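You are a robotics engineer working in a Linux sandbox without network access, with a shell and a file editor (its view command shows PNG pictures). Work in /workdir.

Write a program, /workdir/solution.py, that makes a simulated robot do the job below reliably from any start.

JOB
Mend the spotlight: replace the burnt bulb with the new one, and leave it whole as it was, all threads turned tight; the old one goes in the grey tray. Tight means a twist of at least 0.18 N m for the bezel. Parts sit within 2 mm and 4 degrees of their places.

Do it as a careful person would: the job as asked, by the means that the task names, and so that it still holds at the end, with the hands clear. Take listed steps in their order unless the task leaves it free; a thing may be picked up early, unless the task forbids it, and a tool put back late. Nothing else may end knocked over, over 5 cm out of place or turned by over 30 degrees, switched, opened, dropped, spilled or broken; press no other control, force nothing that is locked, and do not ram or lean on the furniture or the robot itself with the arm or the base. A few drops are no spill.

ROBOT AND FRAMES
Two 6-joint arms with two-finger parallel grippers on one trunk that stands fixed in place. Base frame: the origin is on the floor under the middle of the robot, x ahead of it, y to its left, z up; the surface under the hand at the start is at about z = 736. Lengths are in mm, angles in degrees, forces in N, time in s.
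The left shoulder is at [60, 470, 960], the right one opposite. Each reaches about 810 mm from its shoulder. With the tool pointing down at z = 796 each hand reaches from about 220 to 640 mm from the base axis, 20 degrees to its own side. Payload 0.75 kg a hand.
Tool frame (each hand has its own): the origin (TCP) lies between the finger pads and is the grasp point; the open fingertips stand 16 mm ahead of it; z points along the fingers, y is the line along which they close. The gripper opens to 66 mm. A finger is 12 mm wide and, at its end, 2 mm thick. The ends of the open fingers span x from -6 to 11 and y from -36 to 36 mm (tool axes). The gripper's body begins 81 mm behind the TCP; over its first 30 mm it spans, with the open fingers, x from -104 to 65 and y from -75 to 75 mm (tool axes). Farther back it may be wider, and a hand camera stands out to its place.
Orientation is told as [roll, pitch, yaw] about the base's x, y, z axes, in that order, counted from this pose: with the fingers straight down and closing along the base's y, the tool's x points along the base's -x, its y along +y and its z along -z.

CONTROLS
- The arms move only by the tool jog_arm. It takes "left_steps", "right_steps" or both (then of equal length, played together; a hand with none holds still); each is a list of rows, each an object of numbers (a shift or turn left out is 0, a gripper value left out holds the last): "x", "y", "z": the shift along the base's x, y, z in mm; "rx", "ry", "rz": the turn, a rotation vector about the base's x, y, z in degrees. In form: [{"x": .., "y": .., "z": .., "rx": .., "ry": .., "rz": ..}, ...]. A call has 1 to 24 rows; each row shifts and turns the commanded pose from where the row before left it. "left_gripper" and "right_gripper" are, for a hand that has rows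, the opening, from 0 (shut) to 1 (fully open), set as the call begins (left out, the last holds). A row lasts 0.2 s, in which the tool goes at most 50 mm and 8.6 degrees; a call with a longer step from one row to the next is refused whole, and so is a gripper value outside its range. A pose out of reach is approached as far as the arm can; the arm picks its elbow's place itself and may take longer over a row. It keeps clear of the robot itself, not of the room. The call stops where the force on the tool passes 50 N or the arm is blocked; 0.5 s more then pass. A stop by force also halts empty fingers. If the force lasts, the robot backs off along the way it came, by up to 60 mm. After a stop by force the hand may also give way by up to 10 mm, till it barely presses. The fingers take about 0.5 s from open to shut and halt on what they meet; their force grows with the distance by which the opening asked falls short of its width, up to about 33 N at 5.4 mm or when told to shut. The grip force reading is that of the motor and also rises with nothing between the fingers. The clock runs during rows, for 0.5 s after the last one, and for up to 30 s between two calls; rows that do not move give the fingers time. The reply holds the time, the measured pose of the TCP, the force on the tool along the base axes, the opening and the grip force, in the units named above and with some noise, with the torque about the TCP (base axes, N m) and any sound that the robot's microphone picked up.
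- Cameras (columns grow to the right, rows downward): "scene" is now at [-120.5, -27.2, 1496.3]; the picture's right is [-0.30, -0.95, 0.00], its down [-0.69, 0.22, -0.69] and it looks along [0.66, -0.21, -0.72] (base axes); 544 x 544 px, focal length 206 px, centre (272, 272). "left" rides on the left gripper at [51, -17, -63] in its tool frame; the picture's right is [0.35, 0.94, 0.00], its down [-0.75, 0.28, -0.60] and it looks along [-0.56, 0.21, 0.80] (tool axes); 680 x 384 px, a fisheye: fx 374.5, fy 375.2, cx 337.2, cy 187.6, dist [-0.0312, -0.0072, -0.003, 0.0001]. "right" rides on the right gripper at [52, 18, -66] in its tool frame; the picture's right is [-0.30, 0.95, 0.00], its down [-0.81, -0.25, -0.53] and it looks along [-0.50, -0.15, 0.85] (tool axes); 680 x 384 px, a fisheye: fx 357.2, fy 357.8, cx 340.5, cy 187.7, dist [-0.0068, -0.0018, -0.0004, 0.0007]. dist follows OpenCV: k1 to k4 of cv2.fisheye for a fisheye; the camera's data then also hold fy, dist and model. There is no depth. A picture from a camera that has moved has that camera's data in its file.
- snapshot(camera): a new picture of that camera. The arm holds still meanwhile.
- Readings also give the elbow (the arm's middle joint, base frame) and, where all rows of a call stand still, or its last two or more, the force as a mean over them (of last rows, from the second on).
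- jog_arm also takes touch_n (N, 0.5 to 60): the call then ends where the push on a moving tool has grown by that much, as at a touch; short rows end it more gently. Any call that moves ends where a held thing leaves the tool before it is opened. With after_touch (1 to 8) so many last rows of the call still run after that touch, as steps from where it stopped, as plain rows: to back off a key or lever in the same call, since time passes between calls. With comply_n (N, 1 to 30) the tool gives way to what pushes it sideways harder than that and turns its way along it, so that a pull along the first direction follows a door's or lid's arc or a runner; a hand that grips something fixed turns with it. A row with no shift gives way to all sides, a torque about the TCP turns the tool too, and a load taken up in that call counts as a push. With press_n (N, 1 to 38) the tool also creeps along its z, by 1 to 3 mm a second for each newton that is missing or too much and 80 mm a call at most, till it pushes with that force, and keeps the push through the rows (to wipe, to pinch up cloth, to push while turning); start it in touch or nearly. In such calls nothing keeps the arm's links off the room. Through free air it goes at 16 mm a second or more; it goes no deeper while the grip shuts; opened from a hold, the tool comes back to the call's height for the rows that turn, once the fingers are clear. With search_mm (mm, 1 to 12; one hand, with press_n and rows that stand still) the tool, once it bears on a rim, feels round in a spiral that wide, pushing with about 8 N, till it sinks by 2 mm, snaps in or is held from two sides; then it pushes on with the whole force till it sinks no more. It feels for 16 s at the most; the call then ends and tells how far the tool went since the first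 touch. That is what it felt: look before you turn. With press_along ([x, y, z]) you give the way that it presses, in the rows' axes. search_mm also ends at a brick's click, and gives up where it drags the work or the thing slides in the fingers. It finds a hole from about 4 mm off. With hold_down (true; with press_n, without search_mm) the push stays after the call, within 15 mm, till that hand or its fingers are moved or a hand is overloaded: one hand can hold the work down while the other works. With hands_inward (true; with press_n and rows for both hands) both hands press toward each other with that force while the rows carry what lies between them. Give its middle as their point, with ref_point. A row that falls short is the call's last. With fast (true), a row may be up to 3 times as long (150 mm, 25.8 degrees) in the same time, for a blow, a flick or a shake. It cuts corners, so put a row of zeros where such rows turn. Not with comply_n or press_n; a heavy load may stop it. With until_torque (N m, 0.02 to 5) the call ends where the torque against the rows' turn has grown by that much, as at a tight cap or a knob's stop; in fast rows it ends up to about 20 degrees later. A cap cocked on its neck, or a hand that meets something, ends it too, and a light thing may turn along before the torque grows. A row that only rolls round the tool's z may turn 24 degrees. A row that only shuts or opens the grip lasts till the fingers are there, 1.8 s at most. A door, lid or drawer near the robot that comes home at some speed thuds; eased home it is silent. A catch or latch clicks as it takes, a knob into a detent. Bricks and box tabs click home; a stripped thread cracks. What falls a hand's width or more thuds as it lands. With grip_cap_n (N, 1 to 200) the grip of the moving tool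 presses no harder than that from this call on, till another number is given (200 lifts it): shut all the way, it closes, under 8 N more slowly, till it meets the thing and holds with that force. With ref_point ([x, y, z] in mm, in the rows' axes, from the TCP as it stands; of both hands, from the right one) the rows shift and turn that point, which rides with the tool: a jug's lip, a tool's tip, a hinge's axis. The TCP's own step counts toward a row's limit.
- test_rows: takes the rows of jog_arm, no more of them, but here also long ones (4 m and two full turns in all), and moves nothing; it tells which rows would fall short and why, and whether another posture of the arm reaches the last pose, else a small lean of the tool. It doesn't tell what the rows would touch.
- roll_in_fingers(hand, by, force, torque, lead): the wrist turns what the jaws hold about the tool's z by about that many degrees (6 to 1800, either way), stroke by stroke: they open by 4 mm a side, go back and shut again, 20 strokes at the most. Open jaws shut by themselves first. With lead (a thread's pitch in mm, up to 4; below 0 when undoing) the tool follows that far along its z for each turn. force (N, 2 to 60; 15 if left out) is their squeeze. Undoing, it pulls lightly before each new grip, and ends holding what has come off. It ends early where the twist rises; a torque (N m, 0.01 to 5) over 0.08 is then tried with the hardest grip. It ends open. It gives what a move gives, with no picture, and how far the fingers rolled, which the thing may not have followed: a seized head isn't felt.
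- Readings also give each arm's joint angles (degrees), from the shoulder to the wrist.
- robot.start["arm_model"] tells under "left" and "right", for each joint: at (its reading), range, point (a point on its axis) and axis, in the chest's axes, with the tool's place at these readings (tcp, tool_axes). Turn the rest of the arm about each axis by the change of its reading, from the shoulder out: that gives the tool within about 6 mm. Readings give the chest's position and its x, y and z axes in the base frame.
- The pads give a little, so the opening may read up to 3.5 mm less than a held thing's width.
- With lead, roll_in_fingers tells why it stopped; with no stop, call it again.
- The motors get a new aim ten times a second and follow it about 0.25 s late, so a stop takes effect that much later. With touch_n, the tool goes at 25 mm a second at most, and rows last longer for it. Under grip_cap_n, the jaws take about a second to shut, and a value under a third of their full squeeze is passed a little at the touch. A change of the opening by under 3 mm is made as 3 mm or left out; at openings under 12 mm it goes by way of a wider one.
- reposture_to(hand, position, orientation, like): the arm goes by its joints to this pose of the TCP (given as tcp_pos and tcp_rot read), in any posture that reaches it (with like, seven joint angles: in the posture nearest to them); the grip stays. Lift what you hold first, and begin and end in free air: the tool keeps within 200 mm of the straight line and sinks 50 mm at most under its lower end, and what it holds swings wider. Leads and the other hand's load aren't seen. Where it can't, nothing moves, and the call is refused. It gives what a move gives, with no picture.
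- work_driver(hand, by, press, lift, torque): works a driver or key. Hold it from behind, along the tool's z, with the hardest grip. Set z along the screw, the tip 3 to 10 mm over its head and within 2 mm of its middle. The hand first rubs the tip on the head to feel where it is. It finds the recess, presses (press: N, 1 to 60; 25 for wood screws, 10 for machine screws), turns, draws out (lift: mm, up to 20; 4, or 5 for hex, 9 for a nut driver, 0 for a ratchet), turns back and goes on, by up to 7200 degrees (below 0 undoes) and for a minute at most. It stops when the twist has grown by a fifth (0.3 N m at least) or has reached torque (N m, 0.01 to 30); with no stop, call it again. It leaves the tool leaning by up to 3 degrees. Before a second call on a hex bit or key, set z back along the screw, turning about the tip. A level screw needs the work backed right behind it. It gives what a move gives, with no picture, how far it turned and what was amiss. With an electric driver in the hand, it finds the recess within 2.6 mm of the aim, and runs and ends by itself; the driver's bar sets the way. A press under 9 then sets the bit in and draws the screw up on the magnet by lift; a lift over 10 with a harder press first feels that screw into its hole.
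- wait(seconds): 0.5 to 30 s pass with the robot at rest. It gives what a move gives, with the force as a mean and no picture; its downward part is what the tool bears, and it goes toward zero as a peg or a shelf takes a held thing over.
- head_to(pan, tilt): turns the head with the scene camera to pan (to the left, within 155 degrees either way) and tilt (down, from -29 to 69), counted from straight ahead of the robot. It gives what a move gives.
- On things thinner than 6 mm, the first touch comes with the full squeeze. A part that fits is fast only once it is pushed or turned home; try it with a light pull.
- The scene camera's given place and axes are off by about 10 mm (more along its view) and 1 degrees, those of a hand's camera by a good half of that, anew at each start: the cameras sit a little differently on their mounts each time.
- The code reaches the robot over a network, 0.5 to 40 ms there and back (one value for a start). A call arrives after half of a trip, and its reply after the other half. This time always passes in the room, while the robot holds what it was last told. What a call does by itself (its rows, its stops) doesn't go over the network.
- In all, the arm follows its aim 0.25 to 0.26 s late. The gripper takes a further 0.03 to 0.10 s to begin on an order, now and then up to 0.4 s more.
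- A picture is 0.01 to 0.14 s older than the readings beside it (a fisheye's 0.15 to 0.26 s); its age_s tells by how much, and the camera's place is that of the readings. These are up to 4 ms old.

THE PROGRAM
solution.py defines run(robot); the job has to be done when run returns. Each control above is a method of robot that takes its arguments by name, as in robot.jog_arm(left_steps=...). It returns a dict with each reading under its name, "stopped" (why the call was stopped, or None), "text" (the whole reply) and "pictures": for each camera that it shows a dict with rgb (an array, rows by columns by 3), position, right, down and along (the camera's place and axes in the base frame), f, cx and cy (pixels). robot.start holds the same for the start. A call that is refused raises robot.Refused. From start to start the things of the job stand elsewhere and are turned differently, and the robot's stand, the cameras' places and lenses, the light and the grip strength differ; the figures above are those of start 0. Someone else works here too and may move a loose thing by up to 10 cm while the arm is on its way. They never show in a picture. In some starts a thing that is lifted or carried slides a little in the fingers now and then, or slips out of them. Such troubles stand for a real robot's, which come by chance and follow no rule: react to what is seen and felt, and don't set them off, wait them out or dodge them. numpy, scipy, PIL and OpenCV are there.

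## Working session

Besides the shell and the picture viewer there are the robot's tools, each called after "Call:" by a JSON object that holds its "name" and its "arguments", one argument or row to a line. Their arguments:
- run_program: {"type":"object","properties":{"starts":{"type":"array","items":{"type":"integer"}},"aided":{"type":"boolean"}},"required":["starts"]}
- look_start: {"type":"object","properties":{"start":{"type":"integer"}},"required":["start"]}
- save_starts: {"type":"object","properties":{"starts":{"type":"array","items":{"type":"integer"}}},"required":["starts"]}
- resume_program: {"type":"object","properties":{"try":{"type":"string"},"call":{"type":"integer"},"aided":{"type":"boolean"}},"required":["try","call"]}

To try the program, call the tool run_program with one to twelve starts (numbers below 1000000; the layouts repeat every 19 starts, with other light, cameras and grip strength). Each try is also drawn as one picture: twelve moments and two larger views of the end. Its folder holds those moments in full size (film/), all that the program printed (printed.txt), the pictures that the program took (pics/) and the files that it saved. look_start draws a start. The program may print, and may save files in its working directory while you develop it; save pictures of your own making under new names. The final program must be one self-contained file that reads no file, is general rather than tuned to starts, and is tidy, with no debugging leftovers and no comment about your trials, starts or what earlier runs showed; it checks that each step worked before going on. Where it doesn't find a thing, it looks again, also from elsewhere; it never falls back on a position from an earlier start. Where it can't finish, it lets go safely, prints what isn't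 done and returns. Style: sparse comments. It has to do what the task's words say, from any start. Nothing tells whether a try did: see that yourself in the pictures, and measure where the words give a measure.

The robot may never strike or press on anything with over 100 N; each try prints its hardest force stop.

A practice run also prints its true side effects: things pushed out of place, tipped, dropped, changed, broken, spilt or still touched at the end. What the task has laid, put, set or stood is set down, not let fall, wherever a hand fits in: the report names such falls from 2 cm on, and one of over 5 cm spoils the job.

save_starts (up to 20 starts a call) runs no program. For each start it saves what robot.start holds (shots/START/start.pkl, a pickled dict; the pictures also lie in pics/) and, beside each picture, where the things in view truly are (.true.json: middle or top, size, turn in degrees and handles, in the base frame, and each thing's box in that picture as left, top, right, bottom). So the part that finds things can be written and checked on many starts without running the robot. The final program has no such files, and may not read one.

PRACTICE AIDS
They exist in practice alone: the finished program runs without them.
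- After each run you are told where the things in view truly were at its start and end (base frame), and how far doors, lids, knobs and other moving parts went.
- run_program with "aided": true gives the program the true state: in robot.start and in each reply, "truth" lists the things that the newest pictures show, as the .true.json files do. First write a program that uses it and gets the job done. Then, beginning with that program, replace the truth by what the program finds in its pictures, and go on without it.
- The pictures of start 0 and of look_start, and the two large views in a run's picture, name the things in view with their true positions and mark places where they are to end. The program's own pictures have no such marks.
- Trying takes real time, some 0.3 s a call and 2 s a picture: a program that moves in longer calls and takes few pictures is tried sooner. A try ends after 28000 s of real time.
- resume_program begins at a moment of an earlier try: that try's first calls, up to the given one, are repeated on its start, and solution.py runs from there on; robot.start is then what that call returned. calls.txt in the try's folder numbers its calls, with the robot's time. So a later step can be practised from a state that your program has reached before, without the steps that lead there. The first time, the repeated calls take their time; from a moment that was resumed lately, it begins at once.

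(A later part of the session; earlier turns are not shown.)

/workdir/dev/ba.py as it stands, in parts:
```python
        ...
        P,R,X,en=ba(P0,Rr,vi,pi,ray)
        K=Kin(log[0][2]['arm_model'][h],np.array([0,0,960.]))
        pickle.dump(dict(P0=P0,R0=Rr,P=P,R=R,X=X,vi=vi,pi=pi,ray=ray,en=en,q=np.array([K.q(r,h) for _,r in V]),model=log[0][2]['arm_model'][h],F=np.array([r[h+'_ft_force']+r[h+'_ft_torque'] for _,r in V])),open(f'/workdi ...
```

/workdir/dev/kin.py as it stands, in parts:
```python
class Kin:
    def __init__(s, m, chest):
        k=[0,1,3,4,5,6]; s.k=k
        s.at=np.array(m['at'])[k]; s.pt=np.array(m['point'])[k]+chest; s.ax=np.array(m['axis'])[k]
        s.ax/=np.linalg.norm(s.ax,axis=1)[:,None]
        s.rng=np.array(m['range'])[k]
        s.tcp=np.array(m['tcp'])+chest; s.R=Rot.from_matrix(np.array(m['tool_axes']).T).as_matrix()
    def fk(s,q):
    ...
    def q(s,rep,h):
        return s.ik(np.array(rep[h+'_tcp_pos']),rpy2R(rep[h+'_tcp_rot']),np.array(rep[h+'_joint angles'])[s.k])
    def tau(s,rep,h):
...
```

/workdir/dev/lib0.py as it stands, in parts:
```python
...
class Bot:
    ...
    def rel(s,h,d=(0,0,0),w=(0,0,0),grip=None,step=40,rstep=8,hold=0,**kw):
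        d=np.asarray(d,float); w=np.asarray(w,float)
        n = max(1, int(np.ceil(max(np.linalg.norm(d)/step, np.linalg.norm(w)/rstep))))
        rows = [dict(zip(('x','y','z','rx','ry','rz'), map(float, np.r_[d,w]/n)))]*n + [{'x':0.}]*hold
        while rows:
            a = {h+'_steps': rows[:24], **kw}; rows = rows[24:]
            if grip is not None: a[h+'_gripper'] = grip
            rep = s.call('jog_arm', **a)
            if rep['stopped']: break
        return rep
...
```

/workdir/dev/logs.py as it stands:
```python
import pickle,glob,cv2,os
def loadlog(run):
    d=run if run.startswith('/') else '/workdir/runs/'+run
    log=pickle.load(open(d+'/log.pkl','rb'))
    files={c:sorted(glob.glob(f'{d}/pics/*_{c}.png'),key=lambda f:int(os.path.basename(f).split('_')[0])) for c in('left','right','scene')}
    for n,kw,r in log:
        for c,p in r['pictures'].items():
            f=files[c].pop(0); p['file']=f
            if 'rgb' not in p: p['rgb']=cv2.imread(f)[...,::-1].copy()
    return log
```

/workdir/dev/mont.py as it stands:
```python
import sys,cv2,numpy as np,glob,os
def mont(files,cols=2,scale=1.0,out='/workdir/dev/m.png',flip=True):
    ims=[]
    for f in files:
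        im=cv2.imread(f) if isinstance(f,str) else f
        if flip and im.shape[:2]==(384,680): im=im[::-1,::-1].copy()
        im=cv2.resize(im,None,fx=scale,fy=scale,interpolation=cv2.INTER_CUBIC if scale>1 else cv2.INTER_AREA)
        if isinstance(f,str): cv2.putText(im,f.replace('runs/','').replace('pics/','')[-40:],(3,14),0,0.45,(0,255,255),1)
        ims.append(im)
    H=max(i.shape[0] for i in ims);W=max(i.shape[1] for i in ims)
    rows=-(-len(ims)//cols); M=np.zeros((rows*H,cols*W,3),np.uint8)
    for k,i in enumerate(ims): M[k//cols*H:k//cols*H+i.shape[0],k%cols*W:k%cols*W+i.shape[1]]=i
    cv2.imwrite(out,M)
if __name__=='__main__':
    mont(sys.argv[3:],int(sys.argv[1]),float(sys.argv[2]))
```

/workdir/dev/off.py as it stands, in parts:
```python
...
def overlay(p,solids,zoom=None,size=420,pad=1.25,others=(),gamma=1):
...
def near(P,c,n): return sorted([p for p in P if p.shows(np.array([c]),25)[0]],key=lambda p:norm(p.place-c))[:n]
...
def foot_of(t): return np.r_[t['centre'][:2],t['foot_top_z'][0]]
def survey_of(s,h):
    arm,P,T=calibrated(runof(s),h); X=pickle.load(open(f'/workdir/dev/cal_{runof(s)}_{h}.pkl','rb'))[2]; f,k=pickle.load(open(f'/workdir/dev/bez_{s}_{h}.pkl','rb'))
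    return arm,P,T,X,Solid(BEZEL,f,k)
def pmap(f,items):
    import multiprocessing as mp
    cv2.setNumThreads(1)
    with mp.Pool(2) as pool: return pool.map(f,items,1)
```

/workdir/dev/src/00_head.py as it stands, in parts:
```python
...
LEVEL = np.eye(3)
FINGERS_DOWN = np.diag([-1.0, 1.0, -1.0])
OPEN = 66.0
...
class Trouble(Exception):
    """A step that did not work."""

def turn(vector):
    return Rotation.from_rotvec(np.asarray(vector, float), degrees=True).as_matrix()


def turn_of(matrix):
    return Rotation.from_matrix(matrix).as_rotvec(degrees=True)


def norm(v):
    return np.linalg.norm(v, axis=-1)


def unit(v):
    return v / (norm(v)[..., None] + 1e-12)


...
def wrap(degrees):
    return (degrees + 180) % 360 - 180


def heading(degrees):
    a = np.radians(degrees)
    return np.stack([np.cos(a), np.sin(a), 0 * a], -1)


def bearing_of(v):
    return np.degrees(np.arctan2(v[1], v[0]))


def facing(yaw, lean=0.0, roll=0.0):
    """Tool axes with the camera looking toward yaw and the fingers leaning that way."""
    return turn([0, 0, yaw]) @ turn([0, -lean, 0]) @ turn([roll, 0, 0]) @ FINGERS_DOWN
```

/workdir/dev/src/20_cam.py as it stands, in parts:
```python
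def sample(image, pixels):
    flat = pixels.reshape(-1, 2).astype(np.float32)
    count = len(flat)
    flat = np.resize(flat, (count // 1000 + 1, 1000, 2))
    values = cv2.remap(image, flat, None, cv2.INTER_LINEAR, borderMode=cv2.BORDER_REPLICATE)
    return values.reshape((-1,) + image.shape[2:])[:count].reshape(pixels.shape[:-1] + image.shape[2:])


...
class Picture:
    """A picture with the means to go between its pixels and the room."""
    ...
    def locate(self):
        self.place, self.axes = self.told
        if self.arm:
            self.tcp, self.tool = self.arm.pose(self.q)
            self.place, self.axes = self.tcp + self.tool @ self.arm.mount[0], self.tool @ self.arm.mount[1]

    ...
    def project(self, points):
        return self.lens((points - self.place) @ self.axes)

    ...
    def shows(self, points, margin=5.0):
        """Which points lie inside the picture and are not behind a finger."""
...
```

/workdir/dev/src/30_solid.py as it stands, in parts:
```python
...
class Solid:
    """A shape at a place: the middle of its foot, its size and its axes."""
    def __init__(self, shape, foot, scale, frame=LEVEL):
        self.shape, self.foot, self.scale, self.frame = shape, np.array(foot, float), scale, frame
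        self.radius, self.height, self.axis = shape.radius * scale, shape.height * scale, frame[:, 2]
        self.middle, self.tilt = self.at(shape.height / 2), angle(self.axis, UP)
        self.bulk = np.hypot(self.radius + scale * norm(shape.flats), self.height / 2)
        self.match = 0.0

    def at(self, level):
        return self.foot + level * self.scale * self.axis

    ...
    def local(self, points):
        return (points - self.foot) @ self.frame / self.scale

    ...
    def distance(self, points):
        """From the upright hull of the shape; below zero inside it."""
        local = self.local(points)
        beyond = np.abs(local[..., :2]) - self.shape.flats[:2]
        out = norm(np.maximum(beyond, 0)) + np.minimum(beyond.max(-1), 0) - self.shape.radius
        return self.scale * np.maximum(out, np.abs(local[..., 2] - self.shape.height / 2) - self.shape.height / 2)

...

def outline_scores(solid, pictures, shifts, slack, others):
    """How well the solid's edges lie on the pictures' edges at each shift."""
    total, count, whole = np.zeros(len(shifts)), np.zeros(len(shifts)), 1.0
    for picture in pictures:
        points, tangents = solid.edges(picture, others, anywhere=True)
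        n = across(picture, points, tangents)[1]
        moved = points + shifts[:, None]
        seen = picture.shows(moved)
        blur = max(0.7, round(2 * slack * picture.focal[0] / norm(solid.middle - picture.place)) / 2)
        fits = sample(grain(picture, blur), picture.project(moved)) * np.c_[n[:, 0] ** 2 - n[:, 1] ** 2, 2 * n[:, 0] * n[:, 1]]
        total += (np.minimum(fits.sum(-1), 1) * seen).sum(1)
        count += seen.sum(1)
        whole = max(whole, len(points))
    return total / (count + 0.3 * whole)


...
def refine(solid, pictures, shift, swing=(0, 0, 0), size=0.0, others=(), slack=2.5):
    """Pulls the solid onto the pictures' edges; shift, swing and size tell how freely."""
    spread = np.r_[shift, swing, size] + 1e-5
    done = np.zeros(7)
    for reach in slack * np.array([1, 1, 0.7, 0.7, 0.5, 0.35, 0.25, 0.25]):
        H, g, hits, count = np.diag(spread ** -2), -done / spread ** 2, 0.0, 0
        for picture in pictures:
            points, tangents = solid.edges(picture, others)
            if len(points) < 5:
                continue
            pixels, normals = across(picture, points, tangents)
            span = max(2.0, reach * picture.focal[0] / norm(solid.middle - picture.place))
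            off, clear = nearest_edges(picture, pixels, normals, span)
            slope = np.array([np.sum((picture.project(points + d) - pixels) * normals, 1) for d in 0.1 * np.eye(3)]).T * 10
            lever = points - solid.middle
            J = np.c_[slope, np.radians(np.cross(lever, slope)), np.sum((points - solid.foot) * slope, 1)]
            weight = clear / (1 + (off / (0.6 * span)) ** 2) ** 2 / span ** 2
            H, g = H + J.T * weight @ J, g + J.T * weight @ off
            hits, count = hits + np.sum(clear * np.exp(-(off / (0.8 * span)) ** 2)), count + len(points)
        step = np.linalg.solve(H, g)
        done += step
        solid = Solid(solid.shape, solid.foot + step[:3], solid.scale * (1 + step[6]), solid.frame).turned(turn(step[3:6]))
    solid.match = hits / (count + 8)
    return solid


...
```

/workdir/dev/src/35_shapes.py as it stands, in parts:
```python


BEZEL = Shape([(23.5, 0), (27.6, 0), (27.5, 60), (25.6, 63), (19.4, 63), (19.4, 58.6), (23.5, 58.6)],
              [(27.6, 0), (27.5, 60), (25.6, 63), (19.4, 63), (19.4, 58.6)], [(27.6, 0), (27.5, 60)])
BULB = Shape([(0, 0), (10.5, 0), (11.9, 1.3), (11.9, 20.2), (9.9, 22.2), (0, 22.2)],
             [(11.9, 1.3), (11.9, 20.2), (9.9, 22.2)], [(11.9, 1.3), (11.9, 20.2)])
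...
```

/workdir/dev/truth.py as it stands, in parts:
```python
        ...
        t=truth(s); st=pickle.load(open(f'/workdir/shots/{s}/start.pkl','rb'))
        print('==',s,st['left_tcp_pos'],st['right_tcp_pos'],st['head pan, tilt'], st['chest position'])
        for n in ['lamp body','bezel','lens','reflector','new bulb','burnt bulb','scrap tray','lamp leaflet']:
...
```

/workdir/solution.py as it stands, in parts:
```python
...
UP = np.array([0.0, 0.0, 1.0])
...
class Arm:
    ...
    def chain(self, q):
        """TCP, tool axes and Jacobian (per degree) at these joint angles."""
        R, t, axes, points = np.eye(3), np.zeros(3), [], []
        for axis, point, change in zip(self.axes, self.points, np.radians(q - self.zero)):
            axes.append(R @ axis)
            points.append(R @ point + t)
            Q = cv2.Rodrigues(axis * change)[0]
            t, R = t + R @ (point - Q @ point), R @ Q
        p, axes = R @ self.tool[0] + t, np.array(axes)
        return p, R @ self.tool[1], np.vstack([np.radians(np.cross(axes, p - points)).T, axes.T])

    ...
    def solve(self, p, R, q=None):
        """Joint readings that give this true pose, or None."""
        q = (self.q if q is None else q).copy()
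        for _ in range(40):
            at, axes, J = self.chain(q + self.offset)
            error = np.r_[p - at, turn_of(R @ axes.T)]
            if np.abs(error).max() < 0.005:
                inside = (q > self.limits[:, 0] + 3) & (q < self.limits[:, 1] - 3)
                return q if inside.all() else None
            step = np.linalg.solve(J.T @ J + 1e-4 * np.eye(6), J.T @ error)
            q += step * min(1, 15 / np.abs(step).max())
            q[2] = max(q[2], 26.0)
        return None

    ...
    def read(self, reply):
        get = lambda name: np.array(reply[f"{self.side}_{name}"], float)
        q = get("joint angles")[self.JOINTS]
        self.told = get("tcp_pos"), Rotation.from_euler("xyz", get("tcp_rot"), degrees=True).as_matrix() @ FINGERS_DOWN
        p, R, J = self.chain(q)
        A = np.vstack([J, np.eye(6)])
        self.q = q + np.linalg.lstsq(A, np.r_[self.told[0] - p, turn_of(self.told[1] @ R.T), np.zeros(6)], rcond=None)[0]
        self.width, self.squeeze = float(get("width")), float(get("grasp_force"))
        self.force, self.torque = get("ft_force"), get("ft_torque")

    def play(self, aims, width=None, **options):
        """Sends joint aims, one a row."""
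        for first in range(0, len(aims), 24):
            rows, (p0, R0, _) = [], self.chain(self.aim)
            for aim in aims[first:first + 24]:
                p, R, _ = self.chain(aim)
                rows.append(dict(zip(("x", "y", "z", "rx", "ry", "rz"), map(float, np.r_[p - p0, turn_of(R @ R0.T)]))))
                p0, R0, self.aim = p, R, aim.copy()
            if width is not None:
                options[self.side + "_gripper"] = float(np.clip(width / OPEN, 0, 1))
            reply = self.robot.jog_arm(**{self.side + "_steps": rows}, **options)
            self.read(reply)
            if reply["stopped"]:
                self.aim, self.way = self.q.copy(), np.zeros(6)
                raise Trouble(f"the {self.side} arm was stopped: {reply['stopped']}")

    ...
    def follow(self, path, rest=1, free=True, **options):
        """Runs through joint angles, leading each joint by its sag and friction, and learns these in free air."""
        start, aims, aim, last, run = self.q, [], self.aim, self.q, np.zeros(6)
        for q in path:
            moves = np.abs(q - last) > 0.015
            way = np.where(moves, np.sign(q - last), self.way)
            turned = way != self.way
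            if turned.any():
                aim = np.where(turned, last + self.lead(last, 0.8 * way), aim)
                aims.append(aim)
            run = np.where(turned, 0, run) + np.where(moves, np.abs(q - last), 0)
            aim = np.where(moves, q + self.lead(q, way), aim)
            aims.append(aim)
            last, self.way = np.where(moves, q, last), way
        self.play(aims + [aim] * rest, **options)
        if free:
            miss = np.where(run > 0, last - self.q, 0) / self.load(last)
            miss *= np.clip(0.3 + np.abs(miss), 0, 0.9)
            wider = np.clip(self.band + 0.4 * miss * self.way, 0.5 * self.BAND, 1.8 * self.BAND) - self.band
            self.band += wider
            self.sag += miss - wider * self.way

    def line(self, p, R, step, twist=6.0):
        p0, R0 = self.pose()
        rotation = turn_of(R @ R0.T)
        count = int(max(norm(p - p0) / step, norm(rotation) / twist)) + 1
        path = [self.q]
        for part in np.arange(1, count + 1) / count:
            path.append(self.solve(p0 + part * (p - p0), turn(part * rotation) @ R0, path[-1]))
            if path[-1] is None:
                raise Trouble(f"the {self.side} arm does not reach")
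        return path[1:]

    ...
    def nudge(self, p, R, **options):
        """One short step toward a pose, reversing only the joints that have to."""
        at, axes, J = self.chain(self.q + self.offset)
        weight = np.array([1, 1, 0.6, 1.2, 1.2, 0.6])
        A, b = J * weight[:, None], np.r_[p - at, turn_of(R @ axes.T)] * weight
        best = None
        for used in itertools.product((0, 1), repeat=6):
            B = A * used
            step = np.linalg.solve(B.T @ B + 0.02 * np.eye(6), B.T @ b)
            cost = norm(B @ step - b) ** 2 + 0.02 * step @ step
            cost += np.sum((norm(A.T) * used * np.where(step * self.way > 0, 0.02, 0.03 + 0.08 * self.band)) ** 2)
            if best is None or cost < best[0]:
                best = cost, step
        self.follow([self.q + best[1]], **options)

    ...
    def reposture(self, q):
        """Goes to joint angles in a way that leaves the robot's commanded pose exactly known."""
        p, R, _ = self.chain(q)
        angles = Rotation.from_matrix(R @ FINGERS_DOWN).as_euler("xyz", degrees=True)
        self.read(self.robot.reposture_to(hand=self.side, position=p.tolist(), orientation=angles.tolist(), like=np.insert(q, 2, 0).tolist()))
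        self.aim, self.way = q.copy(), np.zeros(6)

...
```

View /workdir/dev/m.png

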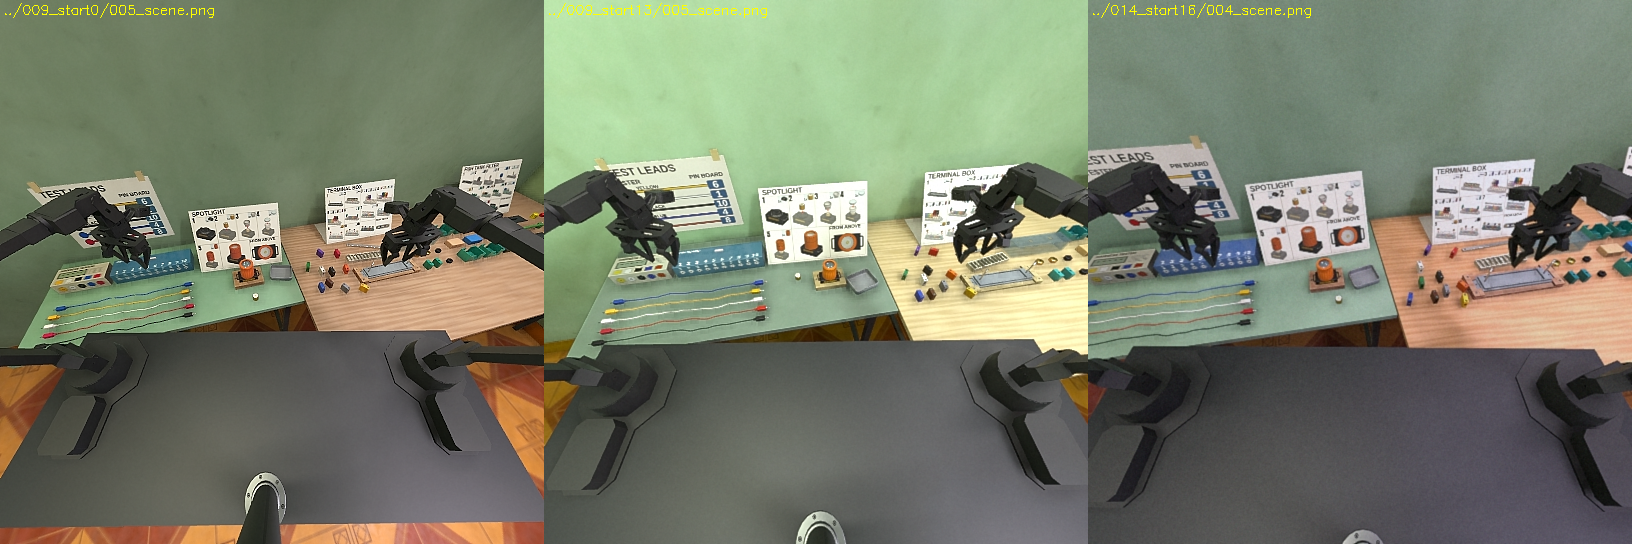

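```bash
cd /workdir/dev; python3 - <<'E'
s=open('src/30_solid.py').read()
s=s.replace("""        self.shape, self.foot, self.scale, self.frame = shape, np.array(foot, float), scale, frame
        self.radius, self.height, self.axis = shape.radius * scale, shape.height * scale, frame[:, 2]
""","""        self.shape, self.foot, self.scale, self.frame = shape, np.array(foot, float), scale * np.ones(3), frame
        self.radius, self.height, self.axis = shape.radius * self.scale[0], shape.height * self.scale[2], frame[:, 2]
""").replace("self.radius + scale * norm(shape.flats)","self.radius + norm(self.scale * shape.flats)")
s=s.replace("level * self.scale * self.axis","level * self.scale[2] * self.axis").replace("return self.scale * np.maximum(out","return self.scale[0] * np.maximum(out")
s=s.replace("spread = np.r_[shift, swing, size] + 1e-5\n    done = np.zeros(7)","spread = np.r_[shift, swing, [size] * 3] + 1e-5\n    done = np.zeros(9)")
s=s.replace("""            lever = points - solid.middle
            J = np.c_[slope, np.radians(np.cross(lever, slope)), np.sum((points - solid.foot) * slope, 1)]
""","""            J = np.c_[slope, np.radians(np.cross(points - solid.middle, slope)), solid.scale * solid.local(points) * (slope @ solid.frame)]
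""").replace("(1 + step[6])","(1 + step[6:])")
open('src/30_solid.py','w').write(s)
E
cat > src/10_arm.py <<'E'


class Arm:
    """One arm, steered joint by joint so that the sag and friction of each can be allowed for."""

    JOINTS = [0, 1, 3, 4, 5, 6]
    BAND = np.array([0.1, 1.25, 0.33, 0.15, 0.18, 0.2])
    WRIST = 200.0

    def __init__(self, robot, side):
        self.robot, self.side = robot, side
        model = robot.start["arm_model"][side]
        chest = np.array(robot.start["chest position"])
        self.zero = np.array(model["at"])[self.JOINTS]
        self.limits = np.array(model["range"])[self.JOINTS]
        self.points = np.array(model["point"])[self.JOINTS] + chest
        self.axes = unit(np.array(model["axis"])[self.JOINTS])
        self.tool = np.array(model["tcp"]) + chest, turn(turn_of(np.array(model["tool_axes"]).T))
        self.shoulder = self.points[1]
        self.hand = np.sign(self.shoulder[1])
        self.offset, self.origin = np.zeros(6), np.zeros(3)
        self.band, self.sag, self.way = self.BAND.copy(), np.array([0, -1.2, 0, 0, 0, 0.0]), np.zeros(6)
        self.read(robot.start)
        self.aim = self.q.copy()
        place, axes = Picture(robot.start["pictures"][side]).told
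        self.mount = self.given_mount = (place - self.told[0]) @ self.told[1], self.told[1].T @ axes

    def chain(self, q):
        """TCP, tool axes and Jacobian (per degree) at these joint angles."""
        R, t, axes, points = LEVEL, np.zeros(3), [], []
        for axis, point, change in zip(self.axes, self.points, np.radians(q - self.zero)):
            axes.append(R @ axis)
            points.append(R @ point + t)
            Q = cv2.Rodrigues(axis * change)[0]
            t, R = t + R @ (point - Q @ point), R @ Q
        p, axes = R @ self.tool[0] + t, np.array(axes)
        return p, R @ self.tool[1], np.vstack([np.radians(np.cross(axes, p - points)).T, axes.T])

    def pose(self, q=None):
        """Where the tool truly is at these joint readings."""
        p, R, _ = self.chain((self.q if q is None else q) + self.offset)
        return p + self.origin, R

    def solve(self, p, R, q=None):
        """Joint readings that give this true pose, or None."""
        if q is None:
            q = [-self.hand * self.bearing(p), 40, 65, 0, 70, self.hand * wrap(bearing_of(-R[:, 0]) - self.bearing(p))]
        q = np.array(q)
        for _ in range(40):
            at, axes, J = self.chain(q + self.offset)
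            error = np.r_[p - self.origin - at, turn_of(R @ axes.T)]
            if np.abs(error).max() < 0.005:
                inside = (q > self.limits[:, 0] + 3) & (q < self.limits[:, 1] - 3)
                return q if inside.all() else None
            step = np.linalg.solve(J.T @ J + 1e-4 * np.eye(6), J.T @ error)
            q += step * min(1, 15 / np.abs(step).max())
            q[2] = max(q[2], 26.0)
        return None

    def stretch(self, p, R):
        return norm(p - self.origin - self.WRIST * R[:, 2] - self.shoulder)

    def reaches(self, p, R):
        q = self.solve(p, R) if 370 < self.stretch(p, R) < 590 else None
        return q is not None and q[4] > 20 and abs(q[3]) < 80 and abs(q[5]) < 160

    def bearing(self, p):
        return bearing_of(p - self.origin - self.shoulder)

    def within_reach(self, p, R):
        """The point moved toward or away from the shoulder till the arm reaches it."""
        for _ in range(200):
            stretch = self.stretch(p, R)
            if 380 < stretch < 588:
                break
            p = p + 2 * np.sign(480 - stretch) * heading(self.bearing(p - self.WRIST * R[:, 2]))
        return p

    def angles_at(self, q, p, R):
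        """Sharpens the coarsely read joint angles by a finely read pose."""
        at, axes, J = self.chain(q)
        return q + np.linalg.lstsq(np.vstack([J, np.eye(6)]), np.r_[p - at, turn_of(R @ axes.T), np.zeros(6)], rcond=None)[0]

    def read(self, reply):
        names = "joint angles", "tcp_pos", "tcp_rot", "width", "ft_torque"
        q, p, angles, self.width, self.torque = (np.array(reply[f"{self.side}_{name}"], float) for name in names)
        self.told = p, Rotation.from_euler("xyz", angles, degrees=True).as_matrix() @ FINGERS_DOWN
        self.q = self.angles_at(q[self.JOINTS], *self.told)

    def play(self, aims, width=None, **options):
        """Sends joint aims, one a row."""
        rows, last, (p0, R0, _) = [], self.aim, self.chain(self.aim)
        for aim in aims:
            p, R, _ = self.chain(aim)
            for part in np.linspace(last, aim, 2 + int(max(norm(p - p0) / 45, norm(turn_of(R @ R0.T)) / 8.1)))[1:]:
                p, R, _ = self.chain(part)
                rows.append((part, dict(zip(("x", "y", "z", "rx", "ry", "rz"), np.r_[p - p0, turn_of(R @ R0.T)].tolist()))))
                last, p0, R0 = part, p, R
        if width is not None:
            options[self.side + "_gripper"] = float(np.clip(width / OPEN, 0, 1))
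        for first in range(0, len(rows), 24):
            parts, steps = zip(*rows[first:first + 24])
            reply = self.robot.jog_arm(**{self.side + "_steps": list(steps)}, **options)
            self.read(reply)
            self.aim = parts[-1]
            if reply["stopped"]:
                self.aim, self.way = self.q.copy(), np.zeros(6)
                raise Stopped(f"the {self.side} arm stopped: {reply['stopped']}")

    def load(self, q):
        p, R, _ = self.chain(q)
        return np.array([1, (200 + norm((p - self.WRIST * R[:, 2] - self.shoulder)[:2])) / 700, 1, 1, 1, 1])

    def lead(self, q, way):
        return (self.sag + way * self.band) * self.load(q)

    def follow(self, path, rest=1, free=True):
        """Runs through joint angles, leading each joint by its sag and friction, and learns these in free air."""
        aims, aim, last, run = [], self.aim, self.q, np.zeros(6)
        for q in path:
            moves = np.abs(q - last) > 0.015
            way = np.where(moves, np.sign(q - last), self.way)
            turned = way != self.way
            if turned.any() and not aims:
                aim = np.where(turned, last + self.lead(last, 0.8 * way), aim)
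                aims.append(aim)
            run = np.where(turned, 0, run) + np.where(moves, np.abs(q - last), 0)
            aim = np.where(moves, q + self.lead(q, way), aim)
            aims.append(aim)
            last, self.way = np.where(moves, q, last), way
        self.play(aims + [aim] * rest)
        if free:
            miss = np.clip(np.where(run > 0, last - self.q, 0) / self.load(last), -1.5, 1.5)
            miss *= np.clip(0.15 + np.abs(miss), 0, 0.8)
            wider = np.clip(self.band + 0.4 * miss * self.way, 0.5 * self.BAND, 1.8 * self.BAND) - self.band
            self.band += wider
            self.sag += miss - wider * self.way

    def move(self, p, R, step=5.0, **options):
        """Goes along a straight line."""
        p0, R0 = self.pose()
        rotation, path = turn_of(R @ R0.T), [self.q]
        for part in np.linspace(0, 1, 2 + int(max(norm(p - p0) / step, norm(rotation) / 7)))[1:]:
            path.append(self.solve(p0 + part * (p - p0), turn(part * rotation) @ R0, path[-1]))
            if path[-1] is None:
                raise Trouble(f"the {self.side} arm does not reach")
        self.follow(path[1:], **options)

    def nudge(self, p, R, **options):
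        """One short step toward a pose, reversing only the joints that have to."""
        (at, axes), weight = self.pose(), np.array([1, 1, 0.6, 1.2, 1.2, 0.6])
        A, b = self.chain(self.q + self.offset)[2] * weight[:, None], np.r_[p - at, turn_of(R @ axes.T)] * weight

        def cost(step):
            unsure = (step != 0) * np.where(step * self.way > 0, 0.02, 0.03 + 0.08 * self.band)
            return norm(A @ step - b) ** 2 + 0.02 * step @ step + np.sum((norm(A.T) * unsure) ** 2)

        choices = (A * used for used in itertools.product((0, 1), repeat=6))
        self.follow([self.q + min((np.linalg.solve(B.T @ B + 0.02 * np.eye(6), B.T @ b) for B in choices), key=cost)], **options)

    def settle(self, p, R, within=0.6):
        for _ in range(8):
            at, axes = self.pose()
            if norm((p - at) * [1, 1, 0.6]) < within and norm(turn_of(R @ axes.T)) < 0.5 + within:
                return
            self.nudge(p, R)

    def relax(self):
        """Takes the pull off all joints, so that the hand stays where it is when it lets go."""
        self.way = np.zeros(6)
        self.play([self.q + self.lead(self.q, self.way)])

    def grip(self, width):
        self.play([self.aim] * 3, width)

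    def snap(self):
        self.play([self.aim])
        return Picture(self.robot.snapshot(camera=self.side)["pictures"][self.side], self)

    def reposture(self, q):
        """Goes to joint angles in a way that leaves the robot's commanded pose exactly known."""
        p, R, _ = self.chain(q)
        angles = Rotation.from_matrix(R @ FINGERS_DOWN).as_euler("xyz", degrees=True)
        self.read(self.robot.reposture_to(hand=self.side, position=p.tolist(), orientation=angles.tolist(), like=np.insert(q, 2, 0).tolist()))
        self.aim, self.way = q.copy(), np.zeros(6)

    def park(self):
        self.reposture(self.solve(np.array([300, 380 * self.hand, 1050]), facing(-20 * self.hand)))
E
python3 - <<'E'
s=open('src/00_head.py').read()
s=s.replace('''def turn(vector)''','''class Stopped(Trouble):
    """A move that the robot cut short."""


def turn(vector)''')
open('src/00_head.py','w').write(s)
s=open('src/20_cam.py').read()
if not s.startswith('\n\n'): s='\n'+s
open('src/20_cam.py','w').write(s)
E
cat >> off.py <<'E'
def both(s):
    A=[survey_of(s,h) for h in ('left','right')]
    if A[0][4].foot[1]<0: A=A[::-1]
    (a,P,T,X,b),(a2,P2,_,X2,b2)=A; a2.origin=b.foot-b2.foot
    for p in P2: p.locate()
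    return [a,a2],P+P2,T,np.vstack([X,X2+a2.origin]),b,b.foot-foot_of(T['bezel'])
E
cat > t7.py <<'E'
from off import *
ims=[]
for s in (0,5,14):
    A,P,T,X,b,d=both(s); k=b.scale
    t=T['scrap tray']
    table=foot_of(t)[2]+d[2]; F=turn([0,0,T['lamp body']['yaw']])
    body=Solid(BODY,np.r_[b.foot[:2],table],k,F); board=Solid(BOARD,body.foot,k,F)
    tr=Solid(TRAY,foot_of(t)+d,np.array(t['size'])/[100,86,25],turn([0,0,t['yaw']])); Q=near(P,tr.middle,6)
    f=refine(tr,Q,(3,3,1),(0,0,3),others=[b,body,board]); print(f.foot-tr.foot,f.match,len(Q))
    ims+=[overlay(Q[0],f,others=[b,body,board]),overlay(Q[-1],f,others=[b,body,board])]
    Q=near(P,b.middle,12); board=refine(board,Q,(3,3,3),(0,0,2),.05,[b,body],5); print(board.foot-body.foot,board.scale*[124,86,20],k,board.match); ims+=[overlay(Q[0],[board,body],others=[b]),overlay(Q[10],[board,body],others=[b])]
mont(ims,4)
E
python3 t7.py
```

```text
[ 0.07 -0.46 -0.44] 0.6382813263341727 6
[ 0.14 -0.4   0.56] [133.25  92.42  22.32] [1.07 1.07 1.07] 0.897578851233853
[-0.01  0.32 -0.56] 0.5835258773439922 6
[-0.12 -0.2  -0.99] [115.42  80.24  19.55] [0.93 0.93 0.93] 0.8856365581700886
[ 0.56 -0.02 -0.96] 0.6938253841595354 6
[ 1.06 -0.28 -0.08] [132.59  92.92  22.05] [1.06 1.06 1.06] 0.8515635466797393
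```

View /workdir/dev/m.png

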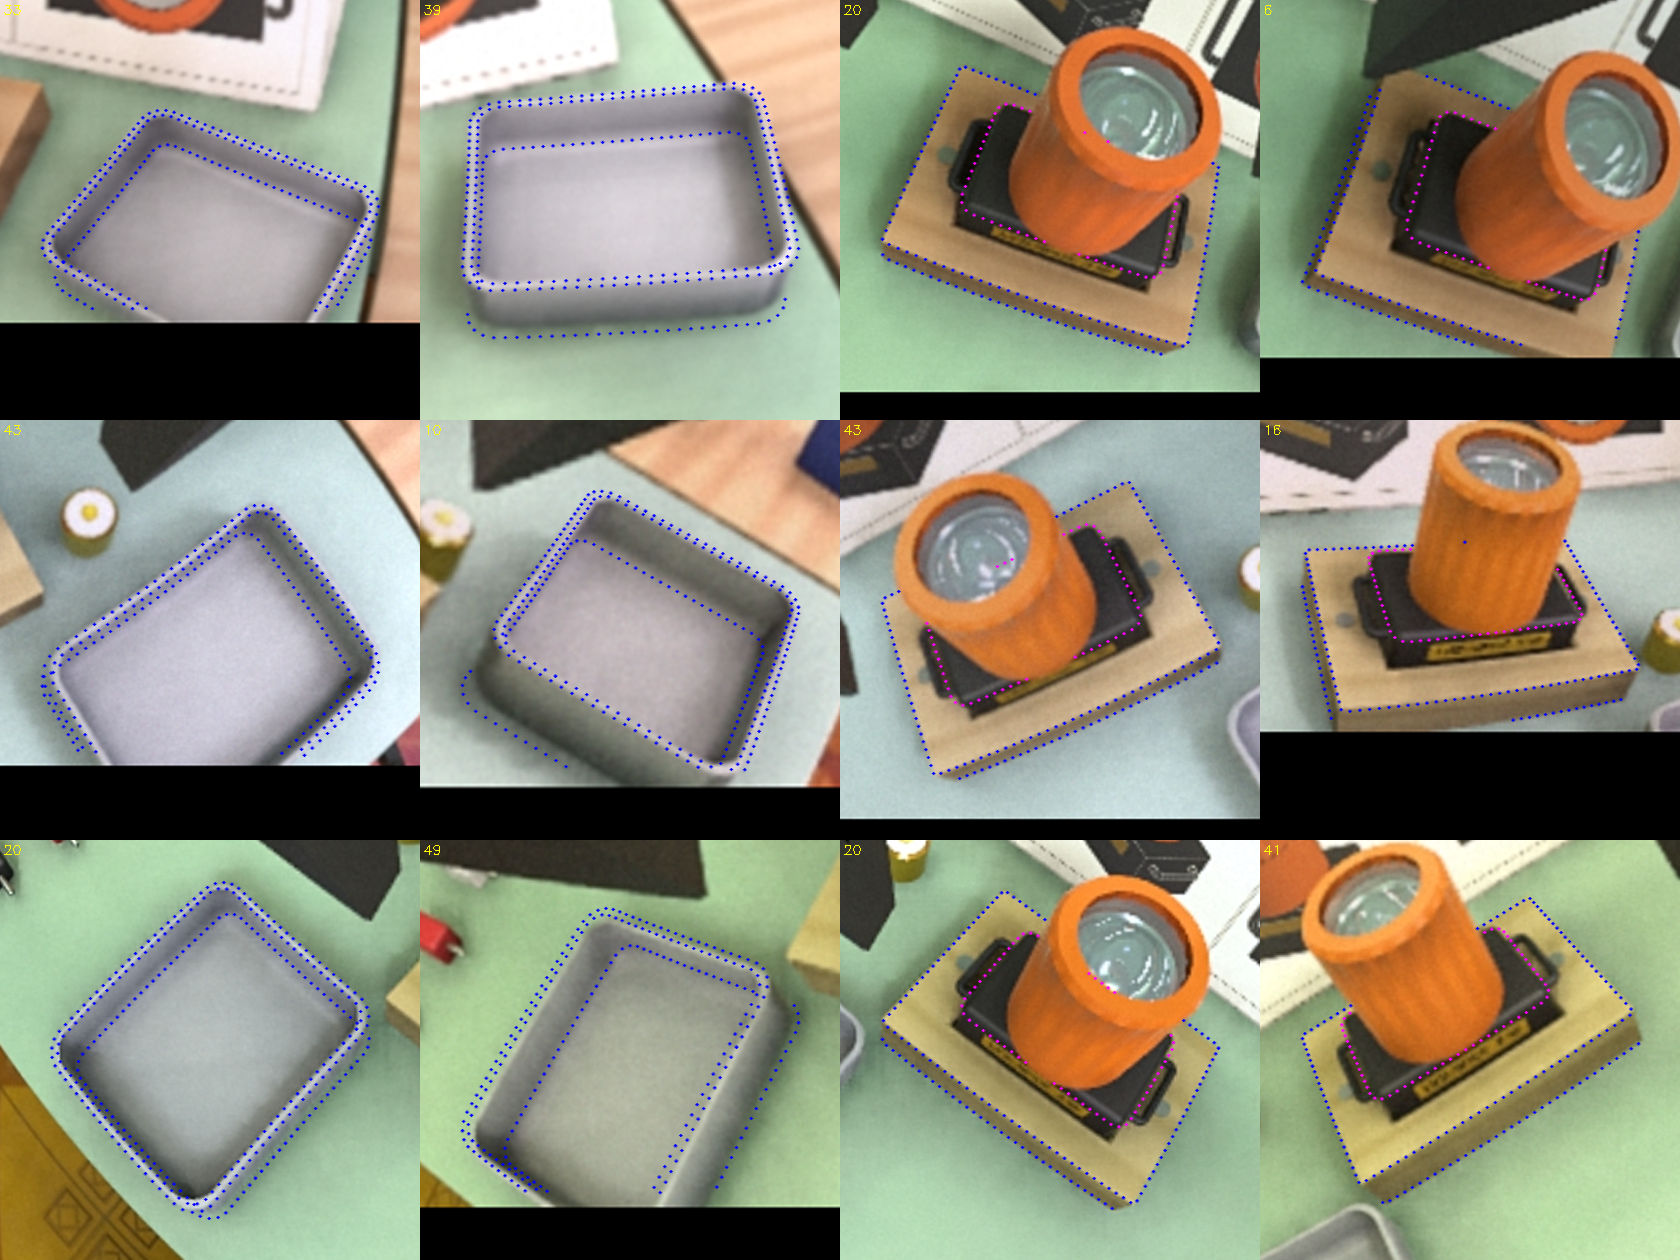

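```bash
cd /workdir/dev; sed -i 's/^BOARD = .*/BOARD = Shape([(0, 0), (1, 0), (1, 21), (0, 21)], [(1, 0), (1, 21)], flats=(61.2, 42.3))/; s/^TRAY = .*/TRAY = Shape([(0, 0), (7, 0), (10, 4), (10, 25), (7.3, 25), (7.3, 4), (0, 4)], [(8.5, 1.5), (10, 24.5), (7.3, 25), (7.3, 4)], flats=(40, 33))/' src/35_shapes.py
cat > t8.py <<'E'
from off import *
hsv=lambda c: cv2.cvtColor(np.float32(c).reshape(-1,1,3)/255,cv2.COLOR_RGB2HSV)[:,0]*[1,100,100]
def chroma(c):
    L=np.log(np.array(c)+10); return 100*np.stack([L[...,1]-(L[...,0]+L[...,2])/2,L[...,0]-L[...,2]],-1)
def job(s):
    A,P,T,X,b,d=both(s); out=[]; k=b.scale[0]; table=foot_of(T['scrap tray'])[2]+d[2]
    for Q in (P[:11],P[11:]):
        C={n:[] for n in('table','tray','bulb','bezel','board')}
        for p in Q:
            ring=np.r_[b.foot[:2],table]+np.vstack([r*heading(np.arange(70,291,10)) for r in (90,110,130,150)]); ring=ring[p.shows(ring)]
            if len(ring)<5: continue
            C['table'].append(np.median(sample(p.soft,p.project(ring)),0))
            u=foot_of(T['new bulb'])+d; v=unit((p.place-u)*[1,1,0]); 
            for n,x in(('tray',foot_of(T['scrap tray'])+d+12*UP),('bulb',u+11.9*k*v+10*UP),('bezel',b.middle+27*unit((p.place-b.foot)*[1,1,0])),('board',np.r_[b.foot[:2],table+21]+35*heading(T['lamp body']['yaw']-90))):
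                if p.shows(x[None])[0]: C[n].append(sample(p.soft,p.project(x[None]))[0])
        M={n:np.median(v,0) if v else np.zeros(3) for n,v in C.items()}; f=lambda v:' '.join('%3d'%x for x in v)
        out.append(f"tb {f(chroma(M['table']))} {M['table'].max():.0f} tr{len(C['tray']):2d} {f(chroma(M['tray']))} bu{len(C['bulb']):2d} {f(hsv(M['bulb'])[0])} bz {f(hsv(M['bezel'])[0][:2])} bd {f(hsv(M['board'])[0][:2])}")
    return '%2d '%s+' | '.join(out)
print('\n'.join(pmap(job,range(19))))
E
OMP_NUM_THREADS=1 python3 t8.py
```

```text
 0 tb  19   0 186 tr 9   2   1 bu 4  60  61  36 bz  22  79 bd  32  45 | tb  13   3 204 tr11  -2   0 bu 7  50  42  53 bz  20  76 bd  26  45
 1 tb  16  -9 193 tr 7   5  -4 bu 8  52  65  47 bz  27  74 bd  51  32 | tb  11  -6 169 tr 4   0   0 bu11  51  64  42 bz  22  76 bd  40  36
 2 tb   8   7 177 tr 7  -5   6 bu 3  48  45  47 bz  23  82 bd  27  54 | tb   8   4 186 tr 9  -2   6 bu 5  49  66  53 bz  24  79 bd  31  54
 3 tb  10  -5 162 tr 7  -1  -3 bu 6  52  80  40 bz  24  90 bd  44  60 | tb  11  -8 187 tr 3  -1  -1 bu 4  52  76  50 bz  25  89 bd  44  55
 4 tb  21  17 211 tr 4   4  11 bu 1  79  29  56 bz  25  84 bd  37  56 | tb  19  12 245 tr 5   2   4 bu 3  53  58  57 bz  25  76 bd  39  48
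 5 tb   5  -7 205 tr 3  -4  -4 bu 6  53  46  41 bz  24  79 bd  34  31 | tb   5  -1 201 tr 5  -2   3 bu 9  52  68  37 bz  26  84 bd  34  38
 6 tb  10   0 186 tr 9   0   5 bu 5  56  71  42 bz  22  82 bd  33  50 | tb  15  -3 195 tr 7   3  -2 bu 5  53  69  41 bz  22  77 bd  36  47
 7 tb  14   1 206 tr 7   1   7 bu 8  54  57  42 bz  25  75 bd  36  41 | tb  10   4 222 tr10  -2   8 bu 5  52  49  66 bz  24  85 bd  33  49
 8 tb   8   3 200 tr 5  -4   4 bu10  48  77  49 bz  22  87 bd  33  46 | tb  10  -2 196 tr 5   0  -1 bu 9  50  69  46 bz  20  76 bd  36  38
 9 tb  10   1 241 tr 4   0   1 bu 8  51  77  54 bz  28  85 bd  29  40 | tb  15   0 213 tr 4   3   3 bu10  53  67  50 bz  25  79 bd  33  35
10 tb  13  -5 227 tr 5   0  -1 bu 4  57  52  52 bz  27  90 bd  29  45 | tb  10  -5 212 tr 8  -1  -1 bu 9  54  77  48 bz  26  91 bd  27  48
11 tb  19   0 211 tr 5   5  -3 bu 9  63  74  41 bz  32  87 bd  38  36 | tb  10   5 198 tr 6  -2   1 bu 9  55  63  44 bz  28  86 bd  26  39
12 tb  15   5 173 tr 5   1   7 bu10  54  77  35 bz  28  89 bd  33  41 | tb  19  -3 178 tr 3   2   0 bu 9  46  66  44 bz  28  90 bd  34  35
13 tb   7  14 141 tr 9   0  13 bu 8  48  81  37 bz  25  89 bd  34  44 | tb  15   4 175 tr 8   6   1 bu 8  60  65  41 bz  31  82 bd  53  32
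14 tb  18   0 217 tr 5   2  -2 bu11  55  73  45 bz  24  84 bd  48  40 | tb  19  12 194 tr 6   6   8 bu 9  53  74  41 bz  26  83 bd  46  47
15 tb  14   3 225 tr 5   4  10 bu 3  55  52  46 bz  27  84 bd  49  42 | tb  11   1 205 tr 7   1   5 bu 4  52  62  44 bz  25  79 bd  46  39
16 tb   3   6 254 tr10   0   1 bu 7  45  66  62 bz  23  80 bd  22  39 | tb   9   6 169 tr11  -4   4 bu11  46  61  45 bz  21  85 bd  17  46
17 tb   5  -9 183 tr 7  -3  -5 bu 5  48  67  58 bz  21  80 bd  39  35 | tb   8  -7 172 tr11   1  -1 bu 7  62  50  52 bz  25  78 bd  47  35
18 tb  13   5 168 tr 5   2   8 bu 9  49  75  35 bz  22  82 bd  25  54 | tb  13   4 200 tr 8   2   7 bu 8  47  66  45 bz  23  75 bd  26  47
```

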